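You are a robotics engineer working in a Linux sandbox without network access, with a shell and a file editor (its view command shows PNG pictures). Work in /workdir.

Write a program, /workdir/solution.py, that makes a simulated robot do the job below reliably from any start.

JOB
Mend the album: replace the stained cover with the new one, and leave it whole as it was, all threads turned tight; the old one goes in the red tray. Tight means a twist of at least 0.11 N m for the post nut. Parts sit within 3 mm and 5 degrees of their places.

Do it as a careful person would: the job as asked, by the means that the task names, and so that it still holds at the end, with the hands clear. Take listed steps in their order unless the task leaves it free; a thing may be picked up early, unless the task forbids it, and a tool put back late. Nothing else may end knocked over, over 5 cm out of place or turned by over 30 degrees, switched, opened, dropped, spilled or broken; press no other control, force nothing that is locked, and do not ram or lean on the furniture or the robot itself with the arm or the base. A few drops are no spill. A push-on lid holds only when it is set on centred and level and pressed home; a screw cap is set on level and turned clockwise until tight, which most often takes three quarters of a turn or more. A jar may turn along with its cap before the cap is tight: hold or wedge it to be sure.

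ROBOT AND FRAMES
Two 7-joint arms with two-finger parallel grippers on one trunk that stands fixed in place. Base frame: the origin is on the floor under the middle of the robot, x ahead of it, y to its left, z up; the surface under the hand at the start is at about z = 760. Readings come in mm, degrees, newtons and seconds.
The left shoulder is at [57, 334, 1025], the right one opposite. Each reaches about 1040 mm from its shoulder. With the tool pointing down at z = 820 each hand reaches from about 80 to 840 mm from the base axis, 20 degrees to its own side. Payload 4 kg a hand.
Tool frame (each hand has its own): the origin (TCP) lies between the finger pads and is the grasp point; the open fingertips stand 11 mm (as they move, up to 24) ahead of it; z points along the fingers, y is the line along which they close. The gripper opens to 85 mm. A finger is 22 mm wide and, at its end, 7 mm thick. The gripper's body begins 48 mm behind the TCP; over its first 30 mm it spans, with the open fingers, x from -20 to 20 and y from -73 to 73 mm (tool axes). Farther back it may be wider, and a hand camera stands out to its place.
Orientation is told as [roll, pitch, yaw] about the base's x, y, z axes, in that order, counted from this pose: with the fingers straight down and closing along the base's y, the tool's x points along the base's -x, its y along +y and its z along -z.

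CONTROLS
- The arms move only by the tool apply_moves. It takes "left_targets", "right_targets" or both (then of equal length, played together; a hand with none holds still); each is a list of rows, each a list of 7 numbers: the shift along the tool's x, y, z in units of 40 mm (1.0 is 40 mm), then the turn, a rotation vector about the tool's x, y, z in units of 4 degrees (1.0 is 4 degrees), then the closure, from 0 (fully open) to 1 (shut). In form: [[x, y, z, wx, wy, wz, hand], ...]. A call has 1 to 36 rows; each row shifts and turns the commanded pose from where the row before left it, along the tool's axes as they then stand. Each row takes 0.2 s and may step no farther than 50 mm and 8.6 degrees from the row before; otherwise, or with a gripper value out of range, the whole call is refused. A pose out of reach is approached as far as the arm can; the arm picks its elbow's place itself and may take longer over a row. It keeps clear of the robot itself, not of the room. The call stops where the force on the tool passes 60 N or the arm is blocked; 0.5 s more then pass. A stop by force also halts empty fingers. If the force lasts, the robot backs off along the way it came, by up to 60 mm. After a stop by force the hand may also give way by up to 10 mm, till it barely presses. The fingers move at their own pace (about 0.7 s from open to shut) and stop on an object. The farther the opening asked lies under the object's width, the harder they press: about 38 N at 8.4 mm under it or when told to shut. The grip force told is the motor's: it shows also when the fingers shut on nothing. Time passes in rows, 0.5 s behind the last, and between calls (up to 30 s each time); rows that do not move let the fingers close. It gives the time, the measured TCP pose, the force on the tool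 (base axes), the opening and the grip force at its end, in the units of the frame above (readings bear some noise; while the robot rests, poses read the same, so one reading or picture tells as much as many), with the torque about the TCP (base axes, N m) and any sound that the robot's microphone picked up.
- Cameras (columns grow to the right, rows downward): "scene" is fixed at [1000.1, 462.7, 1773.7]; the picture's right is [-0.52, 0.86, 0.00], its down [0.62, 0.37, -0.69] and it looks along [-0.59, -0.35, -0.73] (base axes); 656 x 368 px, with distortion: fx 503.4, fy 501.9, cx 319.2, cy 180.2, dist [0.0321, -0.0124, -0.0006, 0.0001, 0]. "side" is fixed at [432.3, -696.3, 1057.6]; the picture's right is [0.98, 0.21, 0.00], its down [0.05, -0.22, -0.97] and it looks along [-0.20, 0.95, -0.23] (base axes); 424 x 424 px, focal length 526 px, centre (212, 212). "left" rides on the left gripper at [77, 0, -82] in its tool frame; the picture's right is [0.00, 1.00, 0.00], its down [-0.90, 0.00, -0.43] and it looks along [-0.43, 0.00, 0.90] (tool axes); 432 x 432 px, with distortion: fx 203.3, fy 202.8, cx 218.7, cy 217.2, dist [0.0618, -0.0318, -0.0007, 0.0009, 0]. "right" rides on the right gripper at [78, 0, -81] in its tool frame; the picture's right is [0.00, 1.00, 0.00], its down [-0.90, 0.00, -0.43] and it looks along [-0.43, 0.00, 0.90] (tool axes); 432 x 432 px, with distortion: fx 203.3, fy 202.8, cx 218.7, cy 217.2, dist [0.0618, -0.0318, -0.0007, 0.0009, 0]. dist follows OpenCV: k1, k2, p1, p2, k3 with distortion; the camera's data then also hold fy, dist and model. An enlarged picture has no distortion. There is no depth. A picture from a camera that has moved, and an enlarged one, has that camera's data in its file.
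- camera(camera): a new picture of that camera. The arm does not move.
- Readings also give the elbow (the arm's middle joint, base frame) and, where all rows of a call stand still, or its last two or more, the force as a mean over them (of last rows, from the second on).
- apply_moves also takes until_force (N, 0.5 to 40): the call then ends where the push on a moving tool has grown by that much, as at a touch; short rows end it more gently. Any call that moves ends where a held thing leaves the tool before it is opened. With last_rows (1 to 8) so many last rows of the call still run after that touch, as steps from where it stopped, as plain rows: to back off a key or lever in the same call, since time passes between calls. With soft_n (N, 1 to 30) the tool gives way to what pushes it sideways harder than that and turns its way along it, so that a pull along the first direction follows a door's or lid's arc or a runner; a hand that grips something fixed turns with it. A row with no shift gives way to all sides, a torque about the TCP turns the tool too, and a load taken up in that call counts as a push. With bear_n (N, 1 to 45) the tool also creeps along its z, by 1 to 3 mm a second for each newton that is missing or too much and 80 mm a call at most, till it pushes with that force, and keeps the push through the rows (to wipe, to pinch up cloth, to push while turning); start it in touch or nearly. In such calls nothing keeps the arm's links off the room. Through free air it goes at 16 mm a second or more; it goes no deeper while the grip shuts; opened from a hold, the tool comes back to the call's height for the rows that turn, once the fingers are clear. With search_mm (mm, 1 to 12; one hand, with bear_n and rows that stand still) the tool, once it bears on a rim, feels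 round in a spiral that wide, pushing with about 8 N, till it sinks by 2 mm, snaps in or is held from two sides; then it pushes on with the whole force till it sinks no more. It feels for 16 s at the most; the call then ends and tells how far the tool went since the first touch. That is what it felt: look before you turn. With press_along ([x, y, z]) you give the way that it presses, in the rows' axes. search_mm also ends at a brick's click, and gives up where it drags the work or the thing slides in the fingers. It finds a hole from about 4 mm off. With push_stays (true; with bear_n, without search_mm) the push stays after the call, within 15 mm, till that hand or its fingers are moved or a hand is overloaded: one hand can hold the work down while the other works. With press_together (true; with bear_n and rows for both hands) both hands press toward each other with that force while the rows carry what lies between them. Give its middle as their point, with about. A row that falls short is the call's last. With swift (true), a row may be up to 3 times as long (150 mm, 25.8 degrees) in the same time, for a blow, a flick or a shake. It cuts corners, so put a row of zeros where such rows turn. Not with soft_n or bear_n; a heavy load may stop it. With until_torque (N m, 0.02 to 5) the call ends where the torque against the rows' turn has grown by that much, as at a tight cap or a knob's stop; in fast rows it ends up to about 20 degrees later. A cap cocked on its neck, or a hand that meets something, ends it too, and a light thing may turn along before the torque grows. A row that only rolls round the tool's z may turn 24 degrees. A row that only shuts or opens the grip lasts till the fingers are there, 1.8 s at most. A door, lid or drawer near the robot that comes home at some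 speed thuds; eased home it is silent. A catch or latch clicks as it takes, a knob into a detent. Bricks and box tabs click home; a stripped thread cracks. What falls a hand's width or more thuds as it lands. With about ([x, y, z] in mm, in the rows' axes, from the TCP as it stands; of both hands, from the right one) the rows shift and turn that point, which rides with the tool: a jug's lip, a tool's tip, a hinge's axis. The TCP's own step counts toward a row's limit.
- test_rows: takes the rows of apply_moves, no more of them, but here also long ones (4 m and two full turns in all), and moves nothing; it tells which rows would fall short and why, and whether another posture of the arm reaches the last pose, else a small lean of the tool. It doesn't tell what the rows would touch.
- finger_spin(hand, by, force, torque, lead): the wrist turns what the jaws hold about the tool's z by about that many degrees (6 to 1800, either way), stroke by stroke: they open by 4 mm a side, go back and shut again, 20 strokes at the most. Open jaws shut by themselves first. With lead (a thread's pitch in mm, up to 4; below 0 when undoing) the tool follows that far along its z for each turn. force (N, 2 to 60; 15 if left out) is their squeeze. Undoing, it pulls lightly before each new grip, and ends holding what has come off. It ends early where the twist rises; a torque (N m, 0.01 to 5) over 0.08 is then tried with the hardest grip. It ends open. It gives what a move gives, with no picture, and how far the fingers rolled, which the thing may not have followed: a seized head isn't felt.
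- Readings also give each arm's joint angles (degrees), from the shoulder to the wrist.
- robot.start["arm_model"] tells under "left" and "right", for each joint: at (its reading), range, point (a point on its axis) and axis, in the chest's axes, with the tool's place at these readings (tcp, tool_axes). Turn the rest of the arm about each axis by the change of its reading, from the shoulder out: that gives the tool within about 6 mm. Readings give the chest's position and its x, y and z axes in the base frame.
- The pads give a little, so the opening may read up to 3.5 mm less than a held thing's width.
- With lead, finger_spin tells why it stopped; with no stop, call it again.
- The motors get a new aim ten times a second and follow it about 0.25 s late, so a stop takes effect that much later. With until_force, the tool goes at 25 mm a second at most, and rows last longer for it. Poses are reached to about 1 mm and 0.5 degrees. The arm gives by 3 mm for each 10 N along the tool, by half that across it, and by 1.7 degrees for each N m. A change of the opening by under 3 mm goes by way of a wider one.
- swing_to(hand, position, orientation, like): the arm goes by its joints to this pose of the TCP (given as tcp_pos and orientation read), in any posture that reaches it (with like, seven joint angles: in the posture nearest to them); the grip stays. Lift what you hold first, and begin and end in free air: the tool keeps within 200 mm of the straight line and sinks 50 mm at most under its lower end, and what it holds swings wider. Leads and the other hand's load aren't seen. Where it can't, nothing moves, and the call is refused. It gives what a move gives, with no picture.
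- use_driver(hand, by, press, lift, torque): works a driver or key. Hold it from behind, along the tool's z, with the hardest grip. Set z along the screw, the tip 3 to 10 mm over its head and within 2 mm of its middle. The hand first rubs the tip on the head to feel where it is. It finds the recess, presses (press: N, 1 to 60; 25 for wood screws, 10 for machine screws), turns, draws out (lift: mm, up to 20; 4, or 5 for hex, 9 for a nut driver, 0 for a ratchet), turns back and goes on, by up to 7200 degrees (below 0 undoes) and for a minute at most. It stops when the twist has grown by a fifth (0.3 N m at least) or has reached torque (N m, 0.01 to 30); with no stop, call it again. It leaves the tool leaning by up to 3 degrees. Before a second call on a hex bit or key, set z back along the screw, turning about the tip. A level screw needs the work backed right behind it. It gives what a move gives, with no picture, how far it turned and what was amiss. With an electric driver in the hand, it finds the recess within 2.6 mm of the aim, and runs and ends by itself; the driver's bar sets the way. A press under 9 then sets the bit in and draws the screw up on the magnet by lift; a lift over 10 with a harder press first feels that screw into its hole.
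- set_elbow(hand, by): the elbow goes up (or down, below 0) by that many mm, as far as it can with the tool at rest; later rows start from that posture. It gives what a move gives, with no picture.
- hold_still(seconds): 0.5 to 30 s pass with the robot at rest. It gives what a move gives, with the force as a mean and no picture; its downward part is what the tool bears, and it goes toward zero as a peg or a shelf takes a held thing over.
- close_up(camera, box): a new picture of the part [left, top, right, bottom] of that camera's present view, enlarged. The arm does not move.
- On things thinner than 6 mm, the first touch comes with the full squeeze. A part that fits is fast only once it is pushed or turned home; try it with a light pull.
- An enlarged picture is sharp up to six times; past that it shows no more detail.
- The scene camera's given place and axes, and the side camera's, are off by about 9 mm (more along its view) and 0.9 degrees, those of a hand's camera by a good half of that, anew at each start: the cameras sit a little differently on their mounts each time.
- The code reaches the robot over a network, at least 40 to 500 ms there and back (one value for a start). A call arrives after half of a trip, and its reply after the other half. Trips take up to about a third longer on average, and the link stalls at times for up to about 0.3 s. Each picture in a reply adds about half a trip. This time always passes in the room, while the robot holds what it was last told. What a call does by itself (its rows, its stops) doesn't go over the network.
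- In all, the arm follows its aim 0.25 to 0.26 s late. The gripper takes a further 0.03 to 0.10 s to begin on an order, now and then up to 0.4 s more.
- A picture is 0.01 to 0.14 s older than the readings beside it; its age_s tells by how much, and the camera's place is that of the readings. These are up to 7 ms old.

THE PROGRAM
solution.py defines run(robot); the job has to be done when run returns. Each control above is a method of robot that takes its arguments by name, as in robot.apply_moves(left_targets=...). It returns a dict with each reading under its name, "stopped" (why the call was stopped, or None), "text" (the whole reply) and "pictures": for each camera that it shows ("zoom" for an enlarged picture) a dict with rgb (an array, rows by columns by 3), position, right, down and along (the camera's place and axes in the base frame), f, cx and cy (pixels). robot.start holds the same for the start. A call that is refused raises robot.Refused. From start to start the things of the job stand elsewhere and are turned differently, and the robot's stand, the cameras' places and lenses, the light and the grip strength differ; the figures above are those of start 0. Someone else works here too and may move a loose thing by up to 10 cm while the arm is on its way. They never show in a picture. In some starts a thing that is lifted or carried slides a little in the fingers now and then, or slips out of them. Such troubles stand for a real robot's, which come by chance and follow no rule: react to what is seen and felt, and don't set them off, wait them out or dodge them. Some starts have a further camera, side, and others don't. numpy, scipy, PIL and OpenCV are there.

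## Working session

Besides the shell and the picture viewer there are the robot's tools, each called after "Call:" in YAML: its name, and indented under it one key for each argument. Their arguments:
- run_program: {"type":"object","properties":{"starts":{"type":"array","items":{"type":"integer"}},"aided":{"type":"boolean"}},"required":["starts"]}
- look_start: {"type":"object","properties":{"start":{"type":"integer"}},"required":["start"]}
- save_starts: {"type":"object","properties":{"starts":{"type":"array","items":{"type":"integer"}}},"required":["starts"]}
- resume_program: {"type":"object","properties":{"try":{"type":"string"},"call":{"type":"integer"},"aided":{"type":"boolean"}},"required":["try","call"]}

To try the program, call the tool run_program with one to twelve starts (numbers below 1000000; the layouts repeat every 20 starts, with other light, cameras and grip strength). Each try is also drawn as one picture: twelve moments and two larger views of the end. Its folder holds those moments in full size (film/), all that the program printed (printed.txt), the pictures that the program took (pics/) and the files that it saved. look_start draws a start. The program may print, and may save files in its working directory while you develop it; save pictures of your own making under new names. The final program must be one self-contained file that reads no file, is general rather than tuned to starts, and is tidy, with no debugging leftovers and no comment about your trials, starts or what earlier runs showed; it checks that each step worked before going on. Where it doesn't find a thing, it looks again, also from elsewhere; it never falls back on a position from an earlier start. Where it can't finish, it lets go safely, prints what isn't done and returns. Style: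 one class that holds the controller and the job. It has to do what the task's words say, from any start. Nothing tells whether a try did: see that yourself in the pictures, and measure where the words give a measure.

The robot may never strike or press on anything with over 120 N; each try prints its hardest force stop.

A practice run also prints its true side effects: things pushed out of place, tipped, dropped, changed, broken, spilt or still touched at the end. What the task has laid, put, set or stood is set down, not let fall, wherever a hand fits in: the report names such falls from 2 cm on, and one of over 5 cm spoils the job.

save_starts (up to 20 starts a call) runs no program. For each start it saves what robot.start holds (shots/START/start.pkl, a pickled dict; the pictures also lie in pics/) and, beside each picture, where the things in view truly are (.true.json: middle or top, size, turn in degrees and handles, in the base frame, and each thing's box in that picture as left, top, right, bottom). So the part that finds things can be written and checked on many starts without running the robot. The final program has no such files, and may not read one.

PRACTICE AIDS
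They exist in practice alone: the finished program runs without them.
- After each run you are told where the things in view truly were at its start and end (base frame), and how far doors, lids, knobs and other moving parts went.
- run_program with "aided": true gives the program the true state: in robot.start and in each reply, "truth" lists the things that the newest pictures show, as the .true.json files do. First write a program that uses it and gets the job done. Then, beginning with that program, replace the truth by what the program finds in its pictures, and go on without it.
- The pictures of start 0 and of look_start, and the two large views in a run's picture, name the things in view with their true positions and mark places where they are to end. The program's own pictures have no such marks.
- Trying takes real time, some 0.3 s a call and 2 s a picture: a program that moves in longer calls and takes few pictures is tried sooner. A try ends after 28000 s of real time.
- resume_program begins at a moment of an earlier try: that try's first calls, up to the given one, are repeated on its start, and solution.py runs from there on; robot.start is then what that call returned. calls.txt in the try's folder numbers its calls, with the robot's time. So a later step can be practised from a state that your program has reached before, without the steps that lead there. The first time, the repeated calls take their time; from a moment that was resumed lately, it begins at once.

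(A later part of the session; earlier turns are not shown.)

```bash
cd /workdir && ls -la && cat vis.py
```

```text
total 19468
drwxr-xr-x  6 agent agent    4096 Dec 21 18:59 .
drwxr-xr-x 22 root  root     4096 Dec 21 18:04 ..
-rw-r--r--  1 agent agent    2589 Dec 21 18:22 base.py
-rw-r--r--  1 agent agent     688 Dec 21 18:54 col.py
-rw-r--r--  1 agent agent    3960 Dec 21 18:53 fit0.py
-rw-r--r--  1 agent agent     958 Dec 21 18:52 geo.py
-rw-r--r--  1 agent agent 4611426 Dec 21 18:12 m_left.png
-rw-r--r--  1 agent agent 4351542 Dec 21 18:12 m_right.png
-rw-r--r--  1 agent agent 3718557 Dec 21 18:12 m_scene0.png
-rw-r--r--  1 agent agent 3726844 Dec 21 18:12 m_scene1.png
-rw-r--r--  1 agent agent    4000 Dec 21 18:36 mech.py
-rw-r--r--  1 agent agent     810 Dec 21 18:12 mont.py
-rw-r--r--  1 agent agent     994 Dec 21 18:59 mounts.pkl
-rw-r--r--  1 agent agent    2794 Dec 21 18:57 off.py
drwxr-xr-x  2 agent agent    4096 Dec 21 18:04 pics
drwxr-xr-x 18 agent agent    4096 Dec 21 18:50 runs
drwxr-xr-x 22 agent agent    4096 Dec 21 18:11 shots
-rw-r--r--  1 agent agent    6048 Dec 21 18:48 solution.py
drwxr-xr-x  3 agent agent    4096 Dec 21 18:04 start0
-rw-r--r--  1 agent agent     756 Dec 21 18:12 summ.py
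-rw-r--r--  1 agent agent 3427111 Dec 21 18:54 t.png
-rw-r--r--  1 agent agent     575 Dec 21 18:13 tile.py
-rw-r--r--  1 agent agent   15698 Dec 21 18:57 vis.py
"""Mend a post-bound album: swap its stained cover for the new one.

The left hand does the work and finds everything with its own camera. Poses are 4 x 4 frames in
mm and degrees. A part's frame has its origin on the part's underside, midway between the post
holes, x along the spine and z up. The hand's frame is the tool's, turned so that z points up
the wrist and x away from the camera.
"""
import itertools
from types import SimpleNamespace

import cv2
import numpy as np
from scipy.optimize import least_squares
from scipy.spatial.transform import Rotation

FLIP = np.diag([-1.0, 1.0, -1.0])   # between the tool's axes and the hand's
TIP = 24.0                          # fingertips below the TCP, jaws nearly shut
POST_X = 42.0                       # the posts, from the middle of the spine
PAGES_TOP, BAR_TOP, STRIP_TOP, POST_TOP = 22.0, 33.0, 39.0, 48.0   # above the table

X, Y, Z, ROLL, PITCH, YAW = range(6)
STEP, LINE, FLANK = range(3)        # an edge of a face, a printed line, the side of a post


def frame(xyz=(0, 0, 0), yaw=0.0):
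    return nudge(np.eye(4), [*xyz, 0, 0, yaw])


def nudge(pose, change):
    """The pose shifted and turned along its own axes."""
    step = np.eye(4)
    step[:3, :3] = cv2.Rodrigues(np.radians(np.asarray(change[3:], float)))[0]
    step[:3, 3] = change[:3]
    return pose @ step


def to_base(pose, points):
    return np.asarray(points, float) @ pose[:3, :3].T + pose[:3, 3]


def heading(pose):
    return np.degrees(np.arctan2(pose[1, 0], pose[0, 0]))


def lean(pose):
    return np.degrees(np.arccos(np.clip(pose[2, 2], -1, 1)))


def wrap(angle, period=360.0):
    return (angle + period / 2) % period - period / 2


def apart(a, b):
    """Distance of two poses, seen from above."""
    return np.linalg.norm(a[:2, 3] - b[:2, 3])


def ramp(value, low, high):
    return np.clip((value - low) / (high - low), 0, 1)


def segment(a, b, z, drop=0.0, kind=STEP):
    """Edge samples as rows of point, tangent, height of the wall below, and kind."""
    a, b = np.array([*a, z], float), np.array([*b, z], float)
    length = np.linalg.norm(b - a)
    along = np.linspace(2.5, length - 2.5, max(5, int(length / 4)))
    return np.array([[*(a + (b - a) * s / length), *((b - a) / length), drop, kind] for s in along])


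def rectangle(x0, x1, y0, y1, z, drop=0.0, kind=STEP):
    corners = [(x0, y0), (x1, y0), (x1, y1), (x0, y1), (x0, y0)]
    return np.vstack([segment(a, b, z, drop, kind) for a, b in zip(corners, corners[1:])])


def ring(x, radius, z, count=16, drop=0.0):
    turns = np.arange(count) * 2 * np.pi / count
    return np.array([[x + radius * c, radius * s, z, -s, c, 0, drop, STEP]
                     for c, s in zip(np.cos(turns), np.sin(turns))])


def post(x, foot):
    """A post that shows from the height foot upward; a flank's drop is its signed radius."""
    flanks = [[x, 0, z, 0, 0, 1, side, FLANK]
              for z in np.linspace(foot + 1.5, POST_TOP - 2, 8) for side in (-2.5, 2.5)]
    return np.vstack([flanks, ring(x, 2.4, POST_TOP - 0.8)])


COVER_EDGES = np.vstack([
    rectangle(-64.2, 64.2, -87.6, -23.5, 4, kind=LINE), rectangle(-75, 75, -12, 12, 11),
    segment((-75, -12), (-75, -98), 4), segment((-75, -98), (75, -98), 4),
    segment((75, -98), (75, -12), 4)])

# Patches are (colour, weight, x0, x1, y0, y1): the mean of that colour over that rectangle counts.
COVER_PATCHES = [("blue", 0.6, -72, 72, -96, -14), ("blue", -0.6, -84, 84, -107, 14),
                 ("red", 0.15, -73, 73, -11, 11), ("blue", -0.3, -73, 73, -10, 12)]
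PARTS = {
    "new cover": SimpleNamespace(
        edges=np.vstack([COVER_EDGES, ring(-POST_X, 3.7, 11), ring(POST_X, 3.7, 11)]),
        patches=COVER_PATCHES + [("blue", 0.4, -45, 15, -80, -35)],
        face=6, outline=(-75, 75, -98, 12), period=360, likeness=0.45),
    "stained cover": SimpleNamespace(
        edges=COVER_EDGES,
        patches=COVER_PATCHES + [("light", 0.25, -45, 15, -80, -35), ("blue", -0.5, -45, 15, -80, -35),
                                 ("blue", 0.3, 48, 72, -94, -16), ("blue", 0.2, -72, -60, -94, -16)],
        face=6, outline=(-75, 75, -98, 12), period=360, likeness=0.4),
    "album": SimpleNamespace(
        edges=np.vstack([rectangle(-72, 72, -95, 9, PAGES_TOP),
                         post(-POST_X, PAGES_TOP), post(POST_X, PAGES_TOP)]),
        patches=[("light", 2.0, -71, 71, -94, 8), ("light", -2.0, -84, 84, -107, 21),
                 ("brass", 0.5, -48, -36, -6, 6), ("brass", 0.5, 36, 48, -6, 6)],
        face=PAGES_TOP, outline=(-75, 75, -98, 12), period=360, likeness=0.3),
    "strip": SimpleNamespace(
        edges=np.vstack([rectangle(-62, 62, -9, 9, 6, drop=6), ring(-POST_X, 3.7, 6), ring(POST_X, 3.7, 6)]),
        patches=[("wood", 1.6, -61, 61, -8, 8), ("wood", -1.6, -72, 72, -18, 18)],
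        face=6, outline=(-62, 62, -9, 9), period=180, likeness=0.35),
    "nut": SimpleNamespace(
        edges=np.vstack([ring(0, 10.85, 13, 48, drop=13), ring(0, 3.1, 13)]),
        patches=[("brass", 1.3, -8, 8, -8, 8), ("brass", -1.3, -20, 20, -20, 20)],
        face=11, outline=(-11, 11, -11, 11), period=0, likeness=0.25),
    "tray": SimpleNamespace(
        edges=np.vstack([segment((-82, -75), (82, -75), 21), segment((95, -62), (95, 62), 21),
                         segment((82, 75), (-82, 75), 21), segment((-95, 62), (-95, -62), 21)]),
        patches=[("red", 3.0, -94, 94, -74, 74), ("red", -3.0, -108, 108, -88, 88)],
        face=20, outline=(-95, 95, -75, 75), period=180, likeness=0.35),
}


def project(view, points, mount):
    """Pixels of points in the base frame; mount is the camera's error in its own frame."""
    camera = nudge(view.camera, mount)
    local = (points - camera[:3, 3]) @ camera[:3, :3]
    return view.focal * local[..., :2] / np.maximum(local[..., 2:], 1) + view.centre


def in_sight(view, points, mount):
    """Which points lie in the picture and are hidden neither by the gripper nor by its load."""
    pixels = project(view, points, mount)
    seen = ((pixels > 2) & (pixels < np.array(view.rgb.shape[1::-1]) - 3)).all(-1)
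    to_hand = np.linalg.inv(view.hand)
    eye = to_base(to_hand, nudge(view.camera, mount)[:3, 3])
    ray = to_base(to_hand, points) - eye
    for x, lowest, gap in ((-12, -TIP, view.opening / 2), (12, -TIP, view.opening / 2),
                           (-20, 12, view.opening / 2), (-20, 42, 0)):
        reach = (x - eye[0]) / np.maximum(ray[..., 0], 1e-6)
        hit = eye + ray * reach[..., None]
        seen &= ~((reach < 1) & (hit[..., 2] > lowest - 1) & (abs(hit[..., 1]) > gap - 1.5))
    if view.load is not None:
        pose, part = view.load
        to_part = np.linalg.inv(pose)
        eye, ray = to_base(to_part, eye), ray @ to_part[:3, :3].T
        hit = eye + ray * ((part.face - eye[2]) / np.minimum(ray[..., 2], -1e-6))[..., None]
        x0, x1, y0, y1 = np.add(part.outline, [-6, 6, -3, 3])
        seen &= ~((x0 < hit[..., 0]) & (hit[..., 0] < x1) & (y0 < hit[..., 1]) & (hit[..., 1] < y1))
    return seen


def plan_view(view, mount, middle, reach, z, grain):
    """The picture as seen from above on the plane z: its points and how much of each colour."""
    steps = np.arange(-reach, reach + grain, grain)
    points = np.stack([*np.meshgrid(middle[0] + steps, middle[1] + steps, indexing="ij"),
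                       np.full((len(steps),) * 2, z)], -1)
    seen = in_sight(view, points, mount)
    rgb = cv2.remap(cv2.GaussianBlur(view.rgb, (0, 0), 0.7),
                    project(view, points, mount).astype(np.float32), None, cv2.INTER_LINEAR)
    r, g, b = np.moveaxis(rgb, -1, 0)
    dark, bright = np.percentile(view.rgb[::4, ::4, 1], [35, 99])
    dark = min(dark, 0.45 * bright)
    light = ramp(g, dark + 0.22 * (bright - dark), dark + 0.42 * (bright - dark))
    red = ramp((r - g) / (r + g + 0.08), 0.13, 0.19)
    colours = {"blue": ramp((b - r) / (b + r + 0.08), 0.06, 0.14), "red": red, "light": light,
               "brass": ramp((g - b) / (g + b + 0.2), 0.13, 0.27) * (1 - red),
               "wood": light * ramp((r - b) / (r + b + 0.08), 0.03, 0.09) * (1 - red)}
    return points, seen, {name: (share * seen).astype(np.float32) for name, share in colours.items()}


def rough_poses(view, mount, part, guess, reach, turn=180.0):
    """Level poses within reach and turn of the guess where the colours look like the part."""
    size = max(np.abs([patch[2:] for patch in part.patches]).max() * 1.35, 30)
    grain = 2.0 if part.period else 1.0
    points, _, colours = plan_view(view, mount, guess[:2, 3], reach + size, guess[2, 3] + part.face, grain)
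    half = int(size / grain)
    x, y = np.mgrid[-half:half + 1, -half:half + 1] * grain
    turn = min(turn, part.period / 2)
    best, best_yaw = np.full(points.shape[:2], -1.0), np.zeros(points.shape[:2])
    for yaw in heading(guess) + np.arange(-turn, turn + 1, 4.0):
        c, s = np.cos(np.radians(yaw)), np.sin(np.radians(yaw))
        u, v = c * x + s * y, c * y - s * x
        kernels = {}
        for colour, weight, x0, x1, y0, y1 in part.patches:
            inside = ((x0 <= u) & (u <= x1) & (y0 <= v) & (v <= y1)).astype(np.float32)
            kernels[colour] = kernels.get(colour, 0) + inside * (weight / inside.sum())
        score = sum(cv2.filter2D(colours[colour], -1, kernel, borderType=cv2.BORDER_CONSTANT)
                    for colour, kernel in kernels.items())
        best_yaw[score > best] = yaw
        best = np.maximum(best, score)
    best[np.linalg.norm(points[..., :2] - guess[:2, 3], axis=-1) > reach] = -1
    found = []
    while best.max() > part.likeness and len(found) < 4:
        top = np.unravel_index(best.argmax(), best.shape)
        found.append(frame([*points[top][:2], guess[2, 3]], best_yaw[top]))
        LOG.append(round(float(best.max()), 2))
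        best[np.linalg.norm(points - points[top], axis=-1) < size * 0.6] = -1
    return found


def visible_edges(view, mount, edges, pose):
    """The model's edges that this view shows: points in the part, picture normals, kinds."""
    points, tangents, drop, kind = edges[:, :3].copy(), edges[:, 3:6], edges[:, 6], edges[:, 7]
    to_eye = to_base(np.linalg.inv(pose), nudge(view.camera, mount)[:3, 3]) - points
    flank = kind == FLANK
    sideways = np.cross(tangents[flank], to_eye[flank])
    points[flank] += sideways * (drop[flank] / np.linalg.norm(sideways, axis=1))[:, None]
    facing = np.sum(np.cross(tangents, [0, 0, 1]) * to_eye, axis=1) / np.abs(to_eye[:, 2])
    foot = (kind == STEP) & (facing * drop > 0.8)
    points = np.vstack([points, points[foot] - np.outer(drop[foot], [0, 0, 1])])
    tangents, kind = np.vstack([tangents, tangents[foot]]), np.r_[kind, kind[foot]]
    along = (project(view, to_base(pose, points + 0.1 * tangents), mount)
             - project(view, to_base(pose, points), mount))
    normals = along[:, ::-1] * [1, -1] / (np.linalg.norm(along, axis=1, keepdims=True) + 1e-9)
    seen = in_sight(view, to_base(pose, points), mount)
    return points[seen], normals[seen], kind[seen]


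def edge_strength(view, pixels, normals, kind, blur):
    """How clearly (0 to 1) an edge with each sample's normal runs through each of its pixels."""
    if blur not in view.filtered:
        smooth = cv2.GaussianBlur(view.rgb, (0, 0), blur)
        gy, gx = np.gradient(smooth * blur, axis=(0, 1))
        (rxy, rxx), ryy = np.gradient(gx[..., 0] * blur), np.gradient(gy[..., 0] * blur, axis=0)
        view.filtered[blur] = (np.dstack([(gx * gx).sum(2), 2 * (gx * gy).sum(2), (gy * gy).sum(2)]),
                               -np.dstack([rxx, 2 * rxy, ryy]))
    form = np.c_[normals[:, 0] ** 2, normals.prod(1), normals[:, 1] ** 2][:, None].astype(np.float32)
    step, line = [np.maximum((cv2.remap(image, pixels.astype(np.float32), None, cv2.INTER_CUBIC) * form).sum(2), 0)
                  for image in view.filtered[blur]]
    strength = np.where((kind == LINE)[:, None], 2 * line, np.sqrt(step))
    return strength / (strength + 0.04)


def search(views, mount, edges, pose, spans, steps=5):
    """The best pose on a grid around this one; spans maps axes to how far they may be off."""
    grid = np.zeros(((2 * steps + 1) ** len(spans), 6))
    grid[:, list(spans)] = list(itertools.product(*[np.linspace(-s, s, 2 * steps + 1) for s in spans.values()]))
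    total = -1e-3 * np.linalg.norm(grid, axis=1)
    for view in views:
        points, normals, kind = visible_edges(view, mount, edges, pose)
        if len(points):
            pixels = project(view, to_base(pose, points), mount)
            slopes = np.stack([project(view, to_base(nudge(pose, unit), points), mount) - pixels
                               for unit in np.eye(6)], 1)
            stride = max(np.median(np.linalg.norm(slopes[:, a], axis=1)) * s / steps for a, s in spans.items())
            blur = float(np.clip(round(stride) / 2, 1, 4))
            total += edge_strength(view, pixels[:, None] + grid @ slopes, normals, kind, blur).sum(0)
    return nudge(pose, grid[total.argmax()])


def match(view, mount, edges, pose, window):
    """For each visible edge sample, the strongest edge within window pixels across it."""
    points, normals, kind = visible_edges(view, mount, edges, pose)
    if not len(points):
        return points, normals, normals, kind
    pixels = project(view, to_base(pose, points), mount)
    offsets = np.arange(-window, window + 0.25, 0.5)
    strength = edge_strength(view, pixels[:, None] + offsets[:, None] * normals[:, None], normals, kind, 1.0)
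    peak = (strength * (1 - 0.15 * (offsets / window) ** 2)).argmax(1)
    inner = np.clip(peak, 1, len(offsets) - 2)
    a, b, c = [strength[np.arange(len(inner)), inner + k] for k in (-1, 0, 1)]
    shift = offsets[inner] + np.clip(0.25 * (a - c) / np.minimum(a - 2 * b + c, -1e-6), -0.5, 0.5)
    return points, normals, pixels + shift[:, None] * normals, b * ((peak == inner) & (b > 0.15))


def solve(views, matches, mount, pose, axes, mount_too=False):
    """Least squares over these axes of the pose, and over the camera's mount if asked."""
    def unpack(values):
        change = np.zeros(6)
        change[axes] = values[:len(axes)]
        return nudge(pose, change), (mount + values[len(axes):] if mount_too else mount)

    def misses(values):
        tried_pose, tried_mount = unpack(values)
        return np.concatenate([values * 0.03] + [
            np.sum((project(view, to_base(tried_pose, points), tried_mount) - pixels) * normals, axis=1) * weight
            for view, (points, normals, pixels, weight) in zip(views, matches)])

    start = np.zeros(len(axes) + 6 * mount_too)
    if mount_too:
        start = least_squares(misses, start).x
    return unpack(least_squares(misses, start, loss="cauchy", f_scale=0.4).x)


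def agreement(view, mount, edges, pose):
    """The share of the visible edges that the picture bears out; nil when few are visible."""
    points, _, pixels, weight = match(view, mount, edges, pose, 3.0)
    if len(points) < 0.25 * len(edges):
        return 0.0
    miss = np.linalg.norm(project(view, to_base(pose, points), mount) - pixels, axis=1)
    scale = view.focal / np.linalg.norm(pose[:3, 3] - view.camera[:3, 3])
    return float(np.mean((weight > 0.2) & (miss < max(1.0, 0.3 * scale))))


def fit(views, mount, edges, pose, axes, rounds=()):
    """Search the rounds of spans, polish these axes, and tell how well the worst view agrees."""
    for spans in rounds:
        pose = search(views, mount, edges, pose, spans)
    for window in (4.0, 3.0, 2.0):
        pose, _ = solve(views, [match(view, mount, edges, pose, window) for view in views], mount, pose, axes)
    return pose, min(agreement(view, mount, edges, pose) for view in views)


LOG = []
```

```bash
cd /workdir && cat mech.py && cat off.py && cat solution.py && cat tile.py && ls runs
```

```text
import numpy as np, cv2, pickle
from scipy.spatial.transform import Rotation as Rot
DOWN=np.diag([-1.,1,-1])
def down(yaw): return Rot.from_euler('z',yaw,degrees=True).as_matrix()@DOWN
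def closure(mm): return float(np.clip(np.interp(mm,[0,21.1,30.1,34.4,43.2,85],[1,.75,.65,.6,.5,0]),0,1))
class M:
    def __init__(s,robot):
        s.r=robot; s.last=robot.start; s.h='left'
        s.p,s.R=s.meas(); s.g=closure(s.last['left_opening']) if s.last['left_gripper_force']<3 else 1.; s.n=1
        s.yaw=s.last['left_orientation'][2]
        if s.last['left_joint angles'][6]<60 and s.yaw<60: s.yaw+=360
    def meas(s):
        return np.array(s.last['left_tcp_pos'],float),Rot.from_euler('xyz',s.last['left_orientation'],degrees=True).as_matrix()@DOWN
    def rows_to(s,p=None,yaw=None,step=45,rate=24):
        p=s.p if p is None else np.array(p,float); yaw=s.yaw if yaw is None else yaw
        d=p-s.p; dy=yaw-s.yaw
        fix=Rot.from_matrix(s.R.T@down(s.yaw)).as_rotvec()
        rows=[]
        if np.linalg.norm(fix)>1e-3:
            rows.append([0,0,0,*(np.degrees(fix)/4),s.g]); s.R=down(s.yaw)
        pure=np.linalg.norm(d[:2])<1e-6 and abs(d[2])<2
        n=int(max(1,np.ceil(np.linalg.norm(d)/step),np.ceil(abs(dy)/(rate if pure else min(rate,8)))))
        for i in range(n):
            rows.append([*(s.R.T@d/n/40),0,0,-dy/n/4,s.g]); s.yaw+=dy/n; s.R=down(s.yaw)
        s.p=p
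        return rows
    def grip_row(s,g): s.g=g; return [[0,0,0,0,0,0,g]]
    def wait(s,n): return [[0,0,0,0,0,0,s.g]]*n
    def play(s,rows,free=True,**kw):
        for i in range(0,len(rows),36):
            s.last=s.r.apply_moves(left_targets=[[float(x) for x in r] for r in rows[i:i+36]],**kw)
        s.after(free,'bear_n' in kw); return s.last
    def after(s,free,reset=False):
        p,R=s.meas()
        if s.last['stopped'] or reset or 'out of reach' in s.last['text']:
            s.p=p; y=s.last['left_orientation'][2]; s.yaw+=(y-s.yaw+180)%360-180; s.R=R; s.n=1
        elif free:
            s.n+=1; s.p=s.p+(p-s.p)*max(1/s.n,.2)
    def go(s,p=None,yaw=None,g=None,step=45,free=True,**kw):
        if g is not None: s.g=g
        return s.play(s.rows_to(p,yaw,step),free,**kw)
    def settle(s,p,tol=.45):
        p=np.array(p,float)
        s.play(s.rows_to(p)+s.wait(1))
        for i in range(4):
            e=p-s.meas()[0]
            if np.linalg.norm(e[:2])<tol and abs(e[2])<.9: break
            s.play(s.rows_to(s.p+.7*e)+s.wait(1))
    def spin(s,**kw):
        s.last=s.r.finger_spin(hand='left',**kw); s.after(False,True); s.g=closure(s.last['left_opening'])
    def show(s,tag):
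        o=s.last;h='left'
        extra=[l[:150] for l in o['text'].split('\n') if not l.startswith(('t:','left_','right_','chest','left joints','right joints'))]
        print(tag,o['t'],o[h+'_tcp_pos'],o[h+'_orientation'],'F',o[h+'_contact_force'],'T',o[h+'_torque'][2],'op',o[h+'_opening'],o[h+'_gripper_force'],'j7',o[h+'_joint angles'][6],o.get("left joints allow a turn about the tool's z of",''),extra or '')
    def look(s,tag,box=None,names=()):
        o=s.r.camera(camera='left') if box is None else s.r.close_up(camera='left',box=box)
        pic=o['pictures']['left' if box is None else 'zoom']
        s.T=[t for t in o.get('truth',[]) if 'centre' in t]
        pickle.dump(dict(pic=pic,tcp=s.meas(),truth=s.T,opening=s.last['left_opening']),open(f'v_{tag}.pkl','wb')); cv2.imwrite(f'v_{tag}.png',pic['rgb'][:,:,::-1])
        if names: print('  truth',tag,[(t['name'],t['centre'],t['yaw'],t['tilt']) for t in s.T if t['name'] in names])
    def get(s,name,near=None):
        c=[t for t in s.T if t['name']==name]
        if near is not None: c.sort(key=lambda t:np.linalg.norm(np.array(t['centre'][:2])-near[:2]))
        return np.array(c[0]['centre']),c[0]['yaw']
BOX=[90,60,350,320]; NB=[180,220,260,300]
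def fwd(yaw,d,side=0):
    a=np.radians(yaw); return np.array([d*np.cos(a)-side*np.sin(a),d*np.sin(a)+side*np.cos(a),0])
def at(c,z): return np.array([c[0],c[1],z],float)
from vis import *
import pickle,glob,time
np.set_printoptions(precision=2,suppress=True,linewidth=200)
def V(f):
    d=pickle.load(open(f,'rb')); p=d['pic']; cam=np.eye(4); cam[:3,:3]=Rotation.from_matrix(np.array([p['right'],p['down'],p['along']]).T).as_matrix(); cam[:3,3]=p['position']
    H=np.eye(4); H[:3,:3]=d['tcp'][1]@FLIP; H[:3,3]=d['tcp'][0]
    rgb=p['rgb']; c=np.array([p['cx'],p['cy']])-.5
    if 'dist' in p:
        K=np.array([[p['f'],0,c[0]],[0,p['fy'],c[1]],[0,0,1]]); K2=K.copy(); K2[1,1]=p['f']; rgb=cv2.undistort(rgb,K,np.array(p['dist']),None,K2)
    return SimpleNamespace(rgb=rgb.astype('f4')/255,camera=cam,focal=p['f'],centre=c,hand=H,opening=d['opening'],load=None,filtered={},truth=d.get('truth',[]))
NM={'strip':'spine strip','nut':'post nut','tray':'red tray'}
def true(v,name,k=0):
    t=[t for t in v.truth if t['name']==NM.get(name,name)][k]
    return nudge(frame([*t['centre'][:2],t['foot_top_z'][0]],t['yaw']+90),[0,43 if 'cover' in name or name=='album' else 0,0,0,0,0])
def diff(a,b):
    d=np.linalg.inv(b)@a; return np.r_[d[:3,3],Rotation.from_matrix(d[:3,:3]).as_rotvec(degrees=True)]
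def draw(v,mount,items,sc=2):
    im=cv2.resize((v.rgb*255).astype('u1'),None,fx=sc,fy=sc,interpolation=cv2.INTER_CUBIC)
    for e,p in items:
        pts,n,px,w=match(v,mount,e,p,3.)
        for u,q,ww in zip(project(v,to_base(p,pts),mount),px,w):
            cv2.circle(im,tuple(int(x) for x in ((u+.5)*sc-.5)*8),10,(0,255,0) if ww>.2 and np.linalg.norm(u-q)<1.2 else (255,0,255),-1,cv2.LINE_AA,3)
    return im[:,:,::-1]
def calib(vs,name,guess):
    part=PARTS[name]; m0=np.zeros(6); ms=[]
    for v in vs:
        p=rough_poses(v,m0,part,guess,40,30)[0]
        p,q=fit([v],m0,part.edges,p,list(range(6)),[{X:8,Y:8,Z:15},{X:4,Y:4,YAW:5},{X:3,Y:3,Z:5}])
        ms.append(match(v,m0,part.edges,p,2.)); LOG.append(round(q,2))
    pose,m=solve(vs,ms,m0,guess,[X,Y,YAW],True)
    for w in(3.,2.): pose,m=solve(vs,[match(v,m,part.edges,pose,w) for v in vs],m,pose,[X,Y,YAW],True)
    return pose,m,[round(agreement(v,m,part.edges,pose),2) for v in vs]
if __name__=='__main__':
  MM={}
  for run in sorted(glob.glob('runs/008*'))+['runs/007_start0']:
    v=V(run+'/v_over.pkl'); t=time.time(); print(run)
    for n,z in(('new cover',772),('stained cover',782),('tray',760)):
        LOG.clear(); c=rough_poses(v,np.zeros(6),PARTS[n],frame([450,50,z]),380)
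        print('   ',n,LOG,[diff(p,true(v,n))[[0,1,5]].round() for p in c[:2]],end='')
    vs=[V(f) for f in sorted(glob.glob(run+'/v_cal*.pkl')+glob.glob(run+'/v_above.pkl'))]; LOG.clear()
    t1=time.time(); p,m,q=calib(vs,'new cover',true(v,'new cover')); MM[run]=m
    print('\n    cal',diff(p,true(v,'new cover'))[[0,1,5]],m,q,LOG,'%.1f %.1f'%(t1-t,time.time()-t1))
  pickle.dump(MM,open('mounts.pkl','wb'))
import numpy as np, cv2, pickle
from scipy.spatial.transform import Rotation as Rot
DOWN=np.diag([-1.,1,-1])
def down(yaw): return Rot.from_euler('z',yaw,degrees=True).as_matrix()@DOWN
def closure(mm): return float(np.clip(np.interp(mm,[0,21.1,30.1,34.4,43.2,85],[1,.75,.65,.6,.5,0]),0,1))
class M:
    def __init__(s,robot):
        s.r=robot; s.last=robot.start; s.h='left'
        s.p,s.R=s.meas(); s.g=closure(s.last['left_opening']) if s.last['left_gripper_force']<3 else 1.; s.n=1
        s.yaw=s.last['left_orientation'][2]
        if s.last['left_joint angles'][6]<60 and s.yaw<60: s.yaw+=360
    def meas(s):
        return np.array(s.last['left_tcp_pos'],float),Rot.from_euler('xyz',s.last['left_orientation'],degrees=True).as_matrix()@DOWN
    def rows_to(s,p=None,yaw=None,step=45,rate=24):
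        p=s.p if p is None else np.array(p,float); yaw=s.yaw if yaw is None else yaw
        d=p-s.p; dy=yaw-s.yaw
        fix=Rot.from_matrix(s.R.T@down(s.yaw)).as_rotvec()
        rows=[]
        if np.linalg.norm(fix)>1e-3:
            rows.append([0,0,0,*(np.degrees(fix)/4),s.g]); s.R=down(s.yaw)
        pure=np.linalg.norm(d[:2])<1e-6 and abs(d[2])<2
        n=int(max(1,np.ceil(np.linalg.norm(d)/step),np.ceil(abs(dy)/(rate if pure else min(rate,8)))))
        for i in range(n):
            rows.append([*(s.R.T@d/n/40),0,0,-dy/n/4,s.g]); s.yaw+=dy/n; s.R=down(s.yaw)
        s.p=p
        return rows
    def grip_row(s,g): s.g=g; return [[0,0,0,0,0,0,g]]
    def wait(s,n): return [[0,0,0,0,0,0,s.g]]*n
    def play(s,rows,free=True,**kw):
        for i in range(0,len(rows),36):
            s.last=s.r.apply_moves(left_targets=[[float(x) for x in r] for r in rows[i:i+36]],**kw)
        s.after(free,'bear_n' in kw); return s.last
    def after(s,free,reset=False):
        p,R=s.meas()
        if s.last['stopped'] or reset or 'out of reach' in s.last['text']:
            s.p=p; y=s.last['left_orientation'][2]; s.yaw+=(y-s.yaw+180)%360-180; s.R=R; s.n=1
        elif free:
            s.n+=1; s.p=s.p+(p-s.p)*max(1/s.n,.2)
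    def go(s,p=None,yaw=None,g=None,step=45,free=True,**kw):
        if g is not None: s.g=g
        return s.play(s.rows_to(p,yaw,step),free,**kw)
    def settle(s,p,tol=.45):
        p=np.array(p,float)
        s.play(s.rows_to(p)+s.wait(1))
        for i in range(4):
            e=p-s.meas()[0]
            if np.linalg.norm(e[:2])<tol and abs(e[2])<.9: break
            s.play(s.rows_to(s.p+.7*e)+s.wait(1))
    def spin(s,**kw):
        s.last=s.r.finger_spin(hand='left',**kw); s.after(False,True); s.g=closure(s.last['left_opening'])
    def show(s,tag):
        o=s.last;h='left'
        extra=[l[:150] for l in o['text'].split('\n') if not l.startswith(('t:','left_','right_','chest','left joints','right joints'))]
        print(tag,o['t'],o[h+'_tcp_pos'],o[h+'_orientation'],'F',o[h+'_contact_force'],'T',o[h+'_torque'][2],'op',o[h+'_opening'],o[h+'_gripper_force'],'j7',o[h+'_joint angles'][6],o.get("left joints allow a turn about the tool's z of",''),extra or '')
    def look(s,tag,box=None,names=()):
        o=s.r.camera(camera='left') if box is None else s.r.close_up(camera='left',box=box)
        pic=o['pictures']['left' if box is None else 'zoom']
        s.T=[t for t in o.get('truth',[]) if 'centre' in t]
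        pickle.dump(dict(pic=pic,tcp=s.meas(),truth=s.T,opening=s.last['left_opening']),open(f'v_{tag}.pkl','wb')); cv2.imwrite(f'v_{tag}.png',pic['rgb'][:,:,::-1])
        if names: print('  truth',tag,[(t['name'],t['centre'],t['yaw'],t['tilt']) for t in s.T if t['name'] in names])
    def get(s,name,near=None):
        c=[t for t in s.T if t['name']==name]
        if near is not None: c.sort(key=lambda t:np.linalg.norm(np.array(t['centre'][:2])-near[:2]))
        return np.array(c[0]['centre']),c[0]['yaw']
BOX=[90,60,350,320]; NB=[180,220,260,300]
def fwd(yaw,d,side=0):
    a=np.radians(yaw); return np.array([d*np.cos(a)-side*np.sin(a),d*np.sin(a)+side*np.cos(a),0])
def at(c,z): return np.array([c[0],c[1],z],float)
def run(robot):
    m=M(robot); m.T=[t for t in robot.start['truth'] if 'centre' in t]
    p=np.array(robot.start['right_tcp_pos']); d=(np.array([400,-400,1080])-p)/8/40
    robot.apply_moves(right_targets=[[-d[0],d[1],-d[2],0,0,0,0]]*8)
    seen={}
    def watch(tag):
        for t in m.T:
            if t['name'] in('album','new cover','red tray','cover rest'):
                c=(t['centre'],t['yaw'],t['tilt'])
                if t['name'] in seen and seen[t['name']]!=c and not (tag.startswith('c_') and t['name']=='new cover'): print('MOVED',tag,m.last['t'],t['name'],seen[t['name']],c)
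                seen[t['name']]=c
    watch('start')
    A,ya=m.get('album'); N,yn=m.get('new cover'); Tr,_=m.get('red tray')
    m.go([A[0]+30,A[1],1080],0); m.look('over'); watch('over')
    for k,(yaw,z) in enumerate([(0,900),(90,870),(180,900)]):
        m.go(at(N,z)+fwd(yaw,20),yaw); m.play(m.wait(1)); m.look(f'cal{k}',[60,20,380,340]); watch(f'cal{k}')
    m.go(at(A,880)+fwd(ya+90,35,43),ya+90,g=closure(36)); m.play(m.wait(1)); m.look('alb',BOX); watch('alb')
    m.look('albz',[180,80,260,160]); 
    for i in range(2):
        N,yn=np.array(seen['new cover'][0]),seen['new cover'][1]; G=N+fwd(yn+90,0,43)
        m.go(at(G,850),yn+90); m.look('above',BOX); watch('above')
        if np.linalg.norm(N-seen['new cover'][0])<1: break
    m.settle(at(G,N[2]+23.5)); m.look('pre',BOX); watch('pre')
    m.play(m.grip_row(1.)+m.wait(1),False)
    out=[]
    for k,q in enumerate([at(G,835),at(G,835)+[30,40,0],at(G,835)+[-30,0,0],at(G,835)+[30,40,0],at(G,835)]):
        m.go(q,step=15); m.look(f'c_{k}',BOX); watch(f'c_{k}')
        t=[t for t in m.T if t['name']=='new cover']
        p,R=m.meas()
        out.append((np.round(R.T@(np.array(t[0]['centre'])-p)).astype(int).tolist(),t[0]['tilt'],round(t[0]['yaw']+90-m.yaw),m.last['left_opening']) if t else None)
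        if m.last['stopped']: m.show('STOP')
    print(out)
    m.go(at(G,N[2]+28)); m.go(at(G,N[2]+15),step=2,until_force=2.5); m.play(m.grip_row(closure(34))+m.rows_to(at(G,860)))
import sys,cv2,numpy as np,os
out=sys.argv[1]; cols=int(sys.argv[2]); sz=int(sys.argv[3]); fs=sys.argv[4:]
ims=[]
for f in fs:
    im=cv2.imread(f); h,w=im.shape[:2]; k=sz/max(h,w)
    im=cv2.resize(im,(int(w*k),int(h*k)),interpolation=cv2.INTER_CUBIC if k>1 else cv2.INTER_AREA)
    c=np.zeros((sz,sz,3),np.uint8); c[:im.shape[0],:im.shape[1]]=im
    cv2.putText(c,os.path.basename(f)[:-4],(5,16),0,.5,(0,255,255),1); ims.append(c)
while len(ims)%cols: ims.append(np.zeros_like(ims[0]))
cv2.imwrite(out,np.vstack([np.hstack(ims[i:i+cols]) for i in range(0,len(ims),cols)]))
002_start0
003_start0
004_start0
005_start0
005_start1
005_start2
006_start0
007_start0
008_start21
008_start22
008_start23
008_start24
008_start25
008_start26
008_start27
008_start28
```

```bash
cd /workdir && python3 tile.py t.png 4 400 runs/007_start0/v_{over,alb0,nut0,nutb0,nutoff0,parked0,nonuts,stripgrip,striplift,strippark,nostrip,oldgrip,oldlift,intray,bare,bare2}.png && ls runs/007_start0 | head -80 && tail -30 runs/007_start0/calls.txt
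```

```text
calls.txt
film
film.png
pics
printed.txt
solution.py
v_alb0.pkl
v_alb0.png
v_alb1.pkl
v_alb1.png
v_bare.pkl
v_bare.png
v_bare2.pkl
v_bare2.png
v_cal0.pkl
v_cal0.png
v_cal1.pkl
v_cal1.png
v_cal2.pkl
v_cal2.png
v_cal3.pkl
v_cal3.png
v_intray.pkl
v_intray.png
v_nonuts.pkl
v_nonuts.png
v_nostrip.pkl
v_nostrip.png
v_nut0.pkl
v_nut0.png
v_nut1.pkl
v_nut1.png
v_nutb0.pkl
v_nutb0.png
v_nutb1.pkl
v_nutb1.png
v_nutoff0.pkl
v_nutoff0.png
v_nutoff1.pkl
v_nutoff1.png
v_oldgrip.pkl
v_oldgrip.png
v_oldlift.pkl
v_oldlift.png
v_oldtray.pkl
v_oldtray.png
v_over.pkl
v_over.png
v_parked0.pkl
v_parked0.png
v_parked1.pkl
v_parked1.png
v_pull.pkl
v_pull.png
v_stripgrip.pkl
v_stripgrip.png
v_striplift.pkl
v_striplift.png
v_strippark.pkl
v_strippark.png
95 239.5 s apply_moves
96 239.5 s close_up
97 242.0 s apply_moves
98 242.0 s close_up
99 244.6 s apply_moves
100 245.6 s apply_moves
101 247.5 s apply_moves
102 249.3 s apply_moves
103 249.3 s close_up
104 251.6 s apply_moves
105 252.3 s apply_moves
106 252.4 s close_up
107 253.4 s apply_moves
108 254.4 s apply_moves
109 255.6 s apply_moves
110 255.7 s close_up
111 258.7 s apply_moves
112 258.8 s close_up
113 261.2 s apply_moves
114 261.3 s camera
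115 262.1 s apply_moves
116 263.1 s apply_moves
117 265.6 s apply_moves
118 265.7 s camera
119 268.1 s apply_moves
120 269.6 s apply_moves
121 269.7 s close_up
122 270.5 s apply_moves
123 271.3 s apply_moves
124 271.3 s close_up
```

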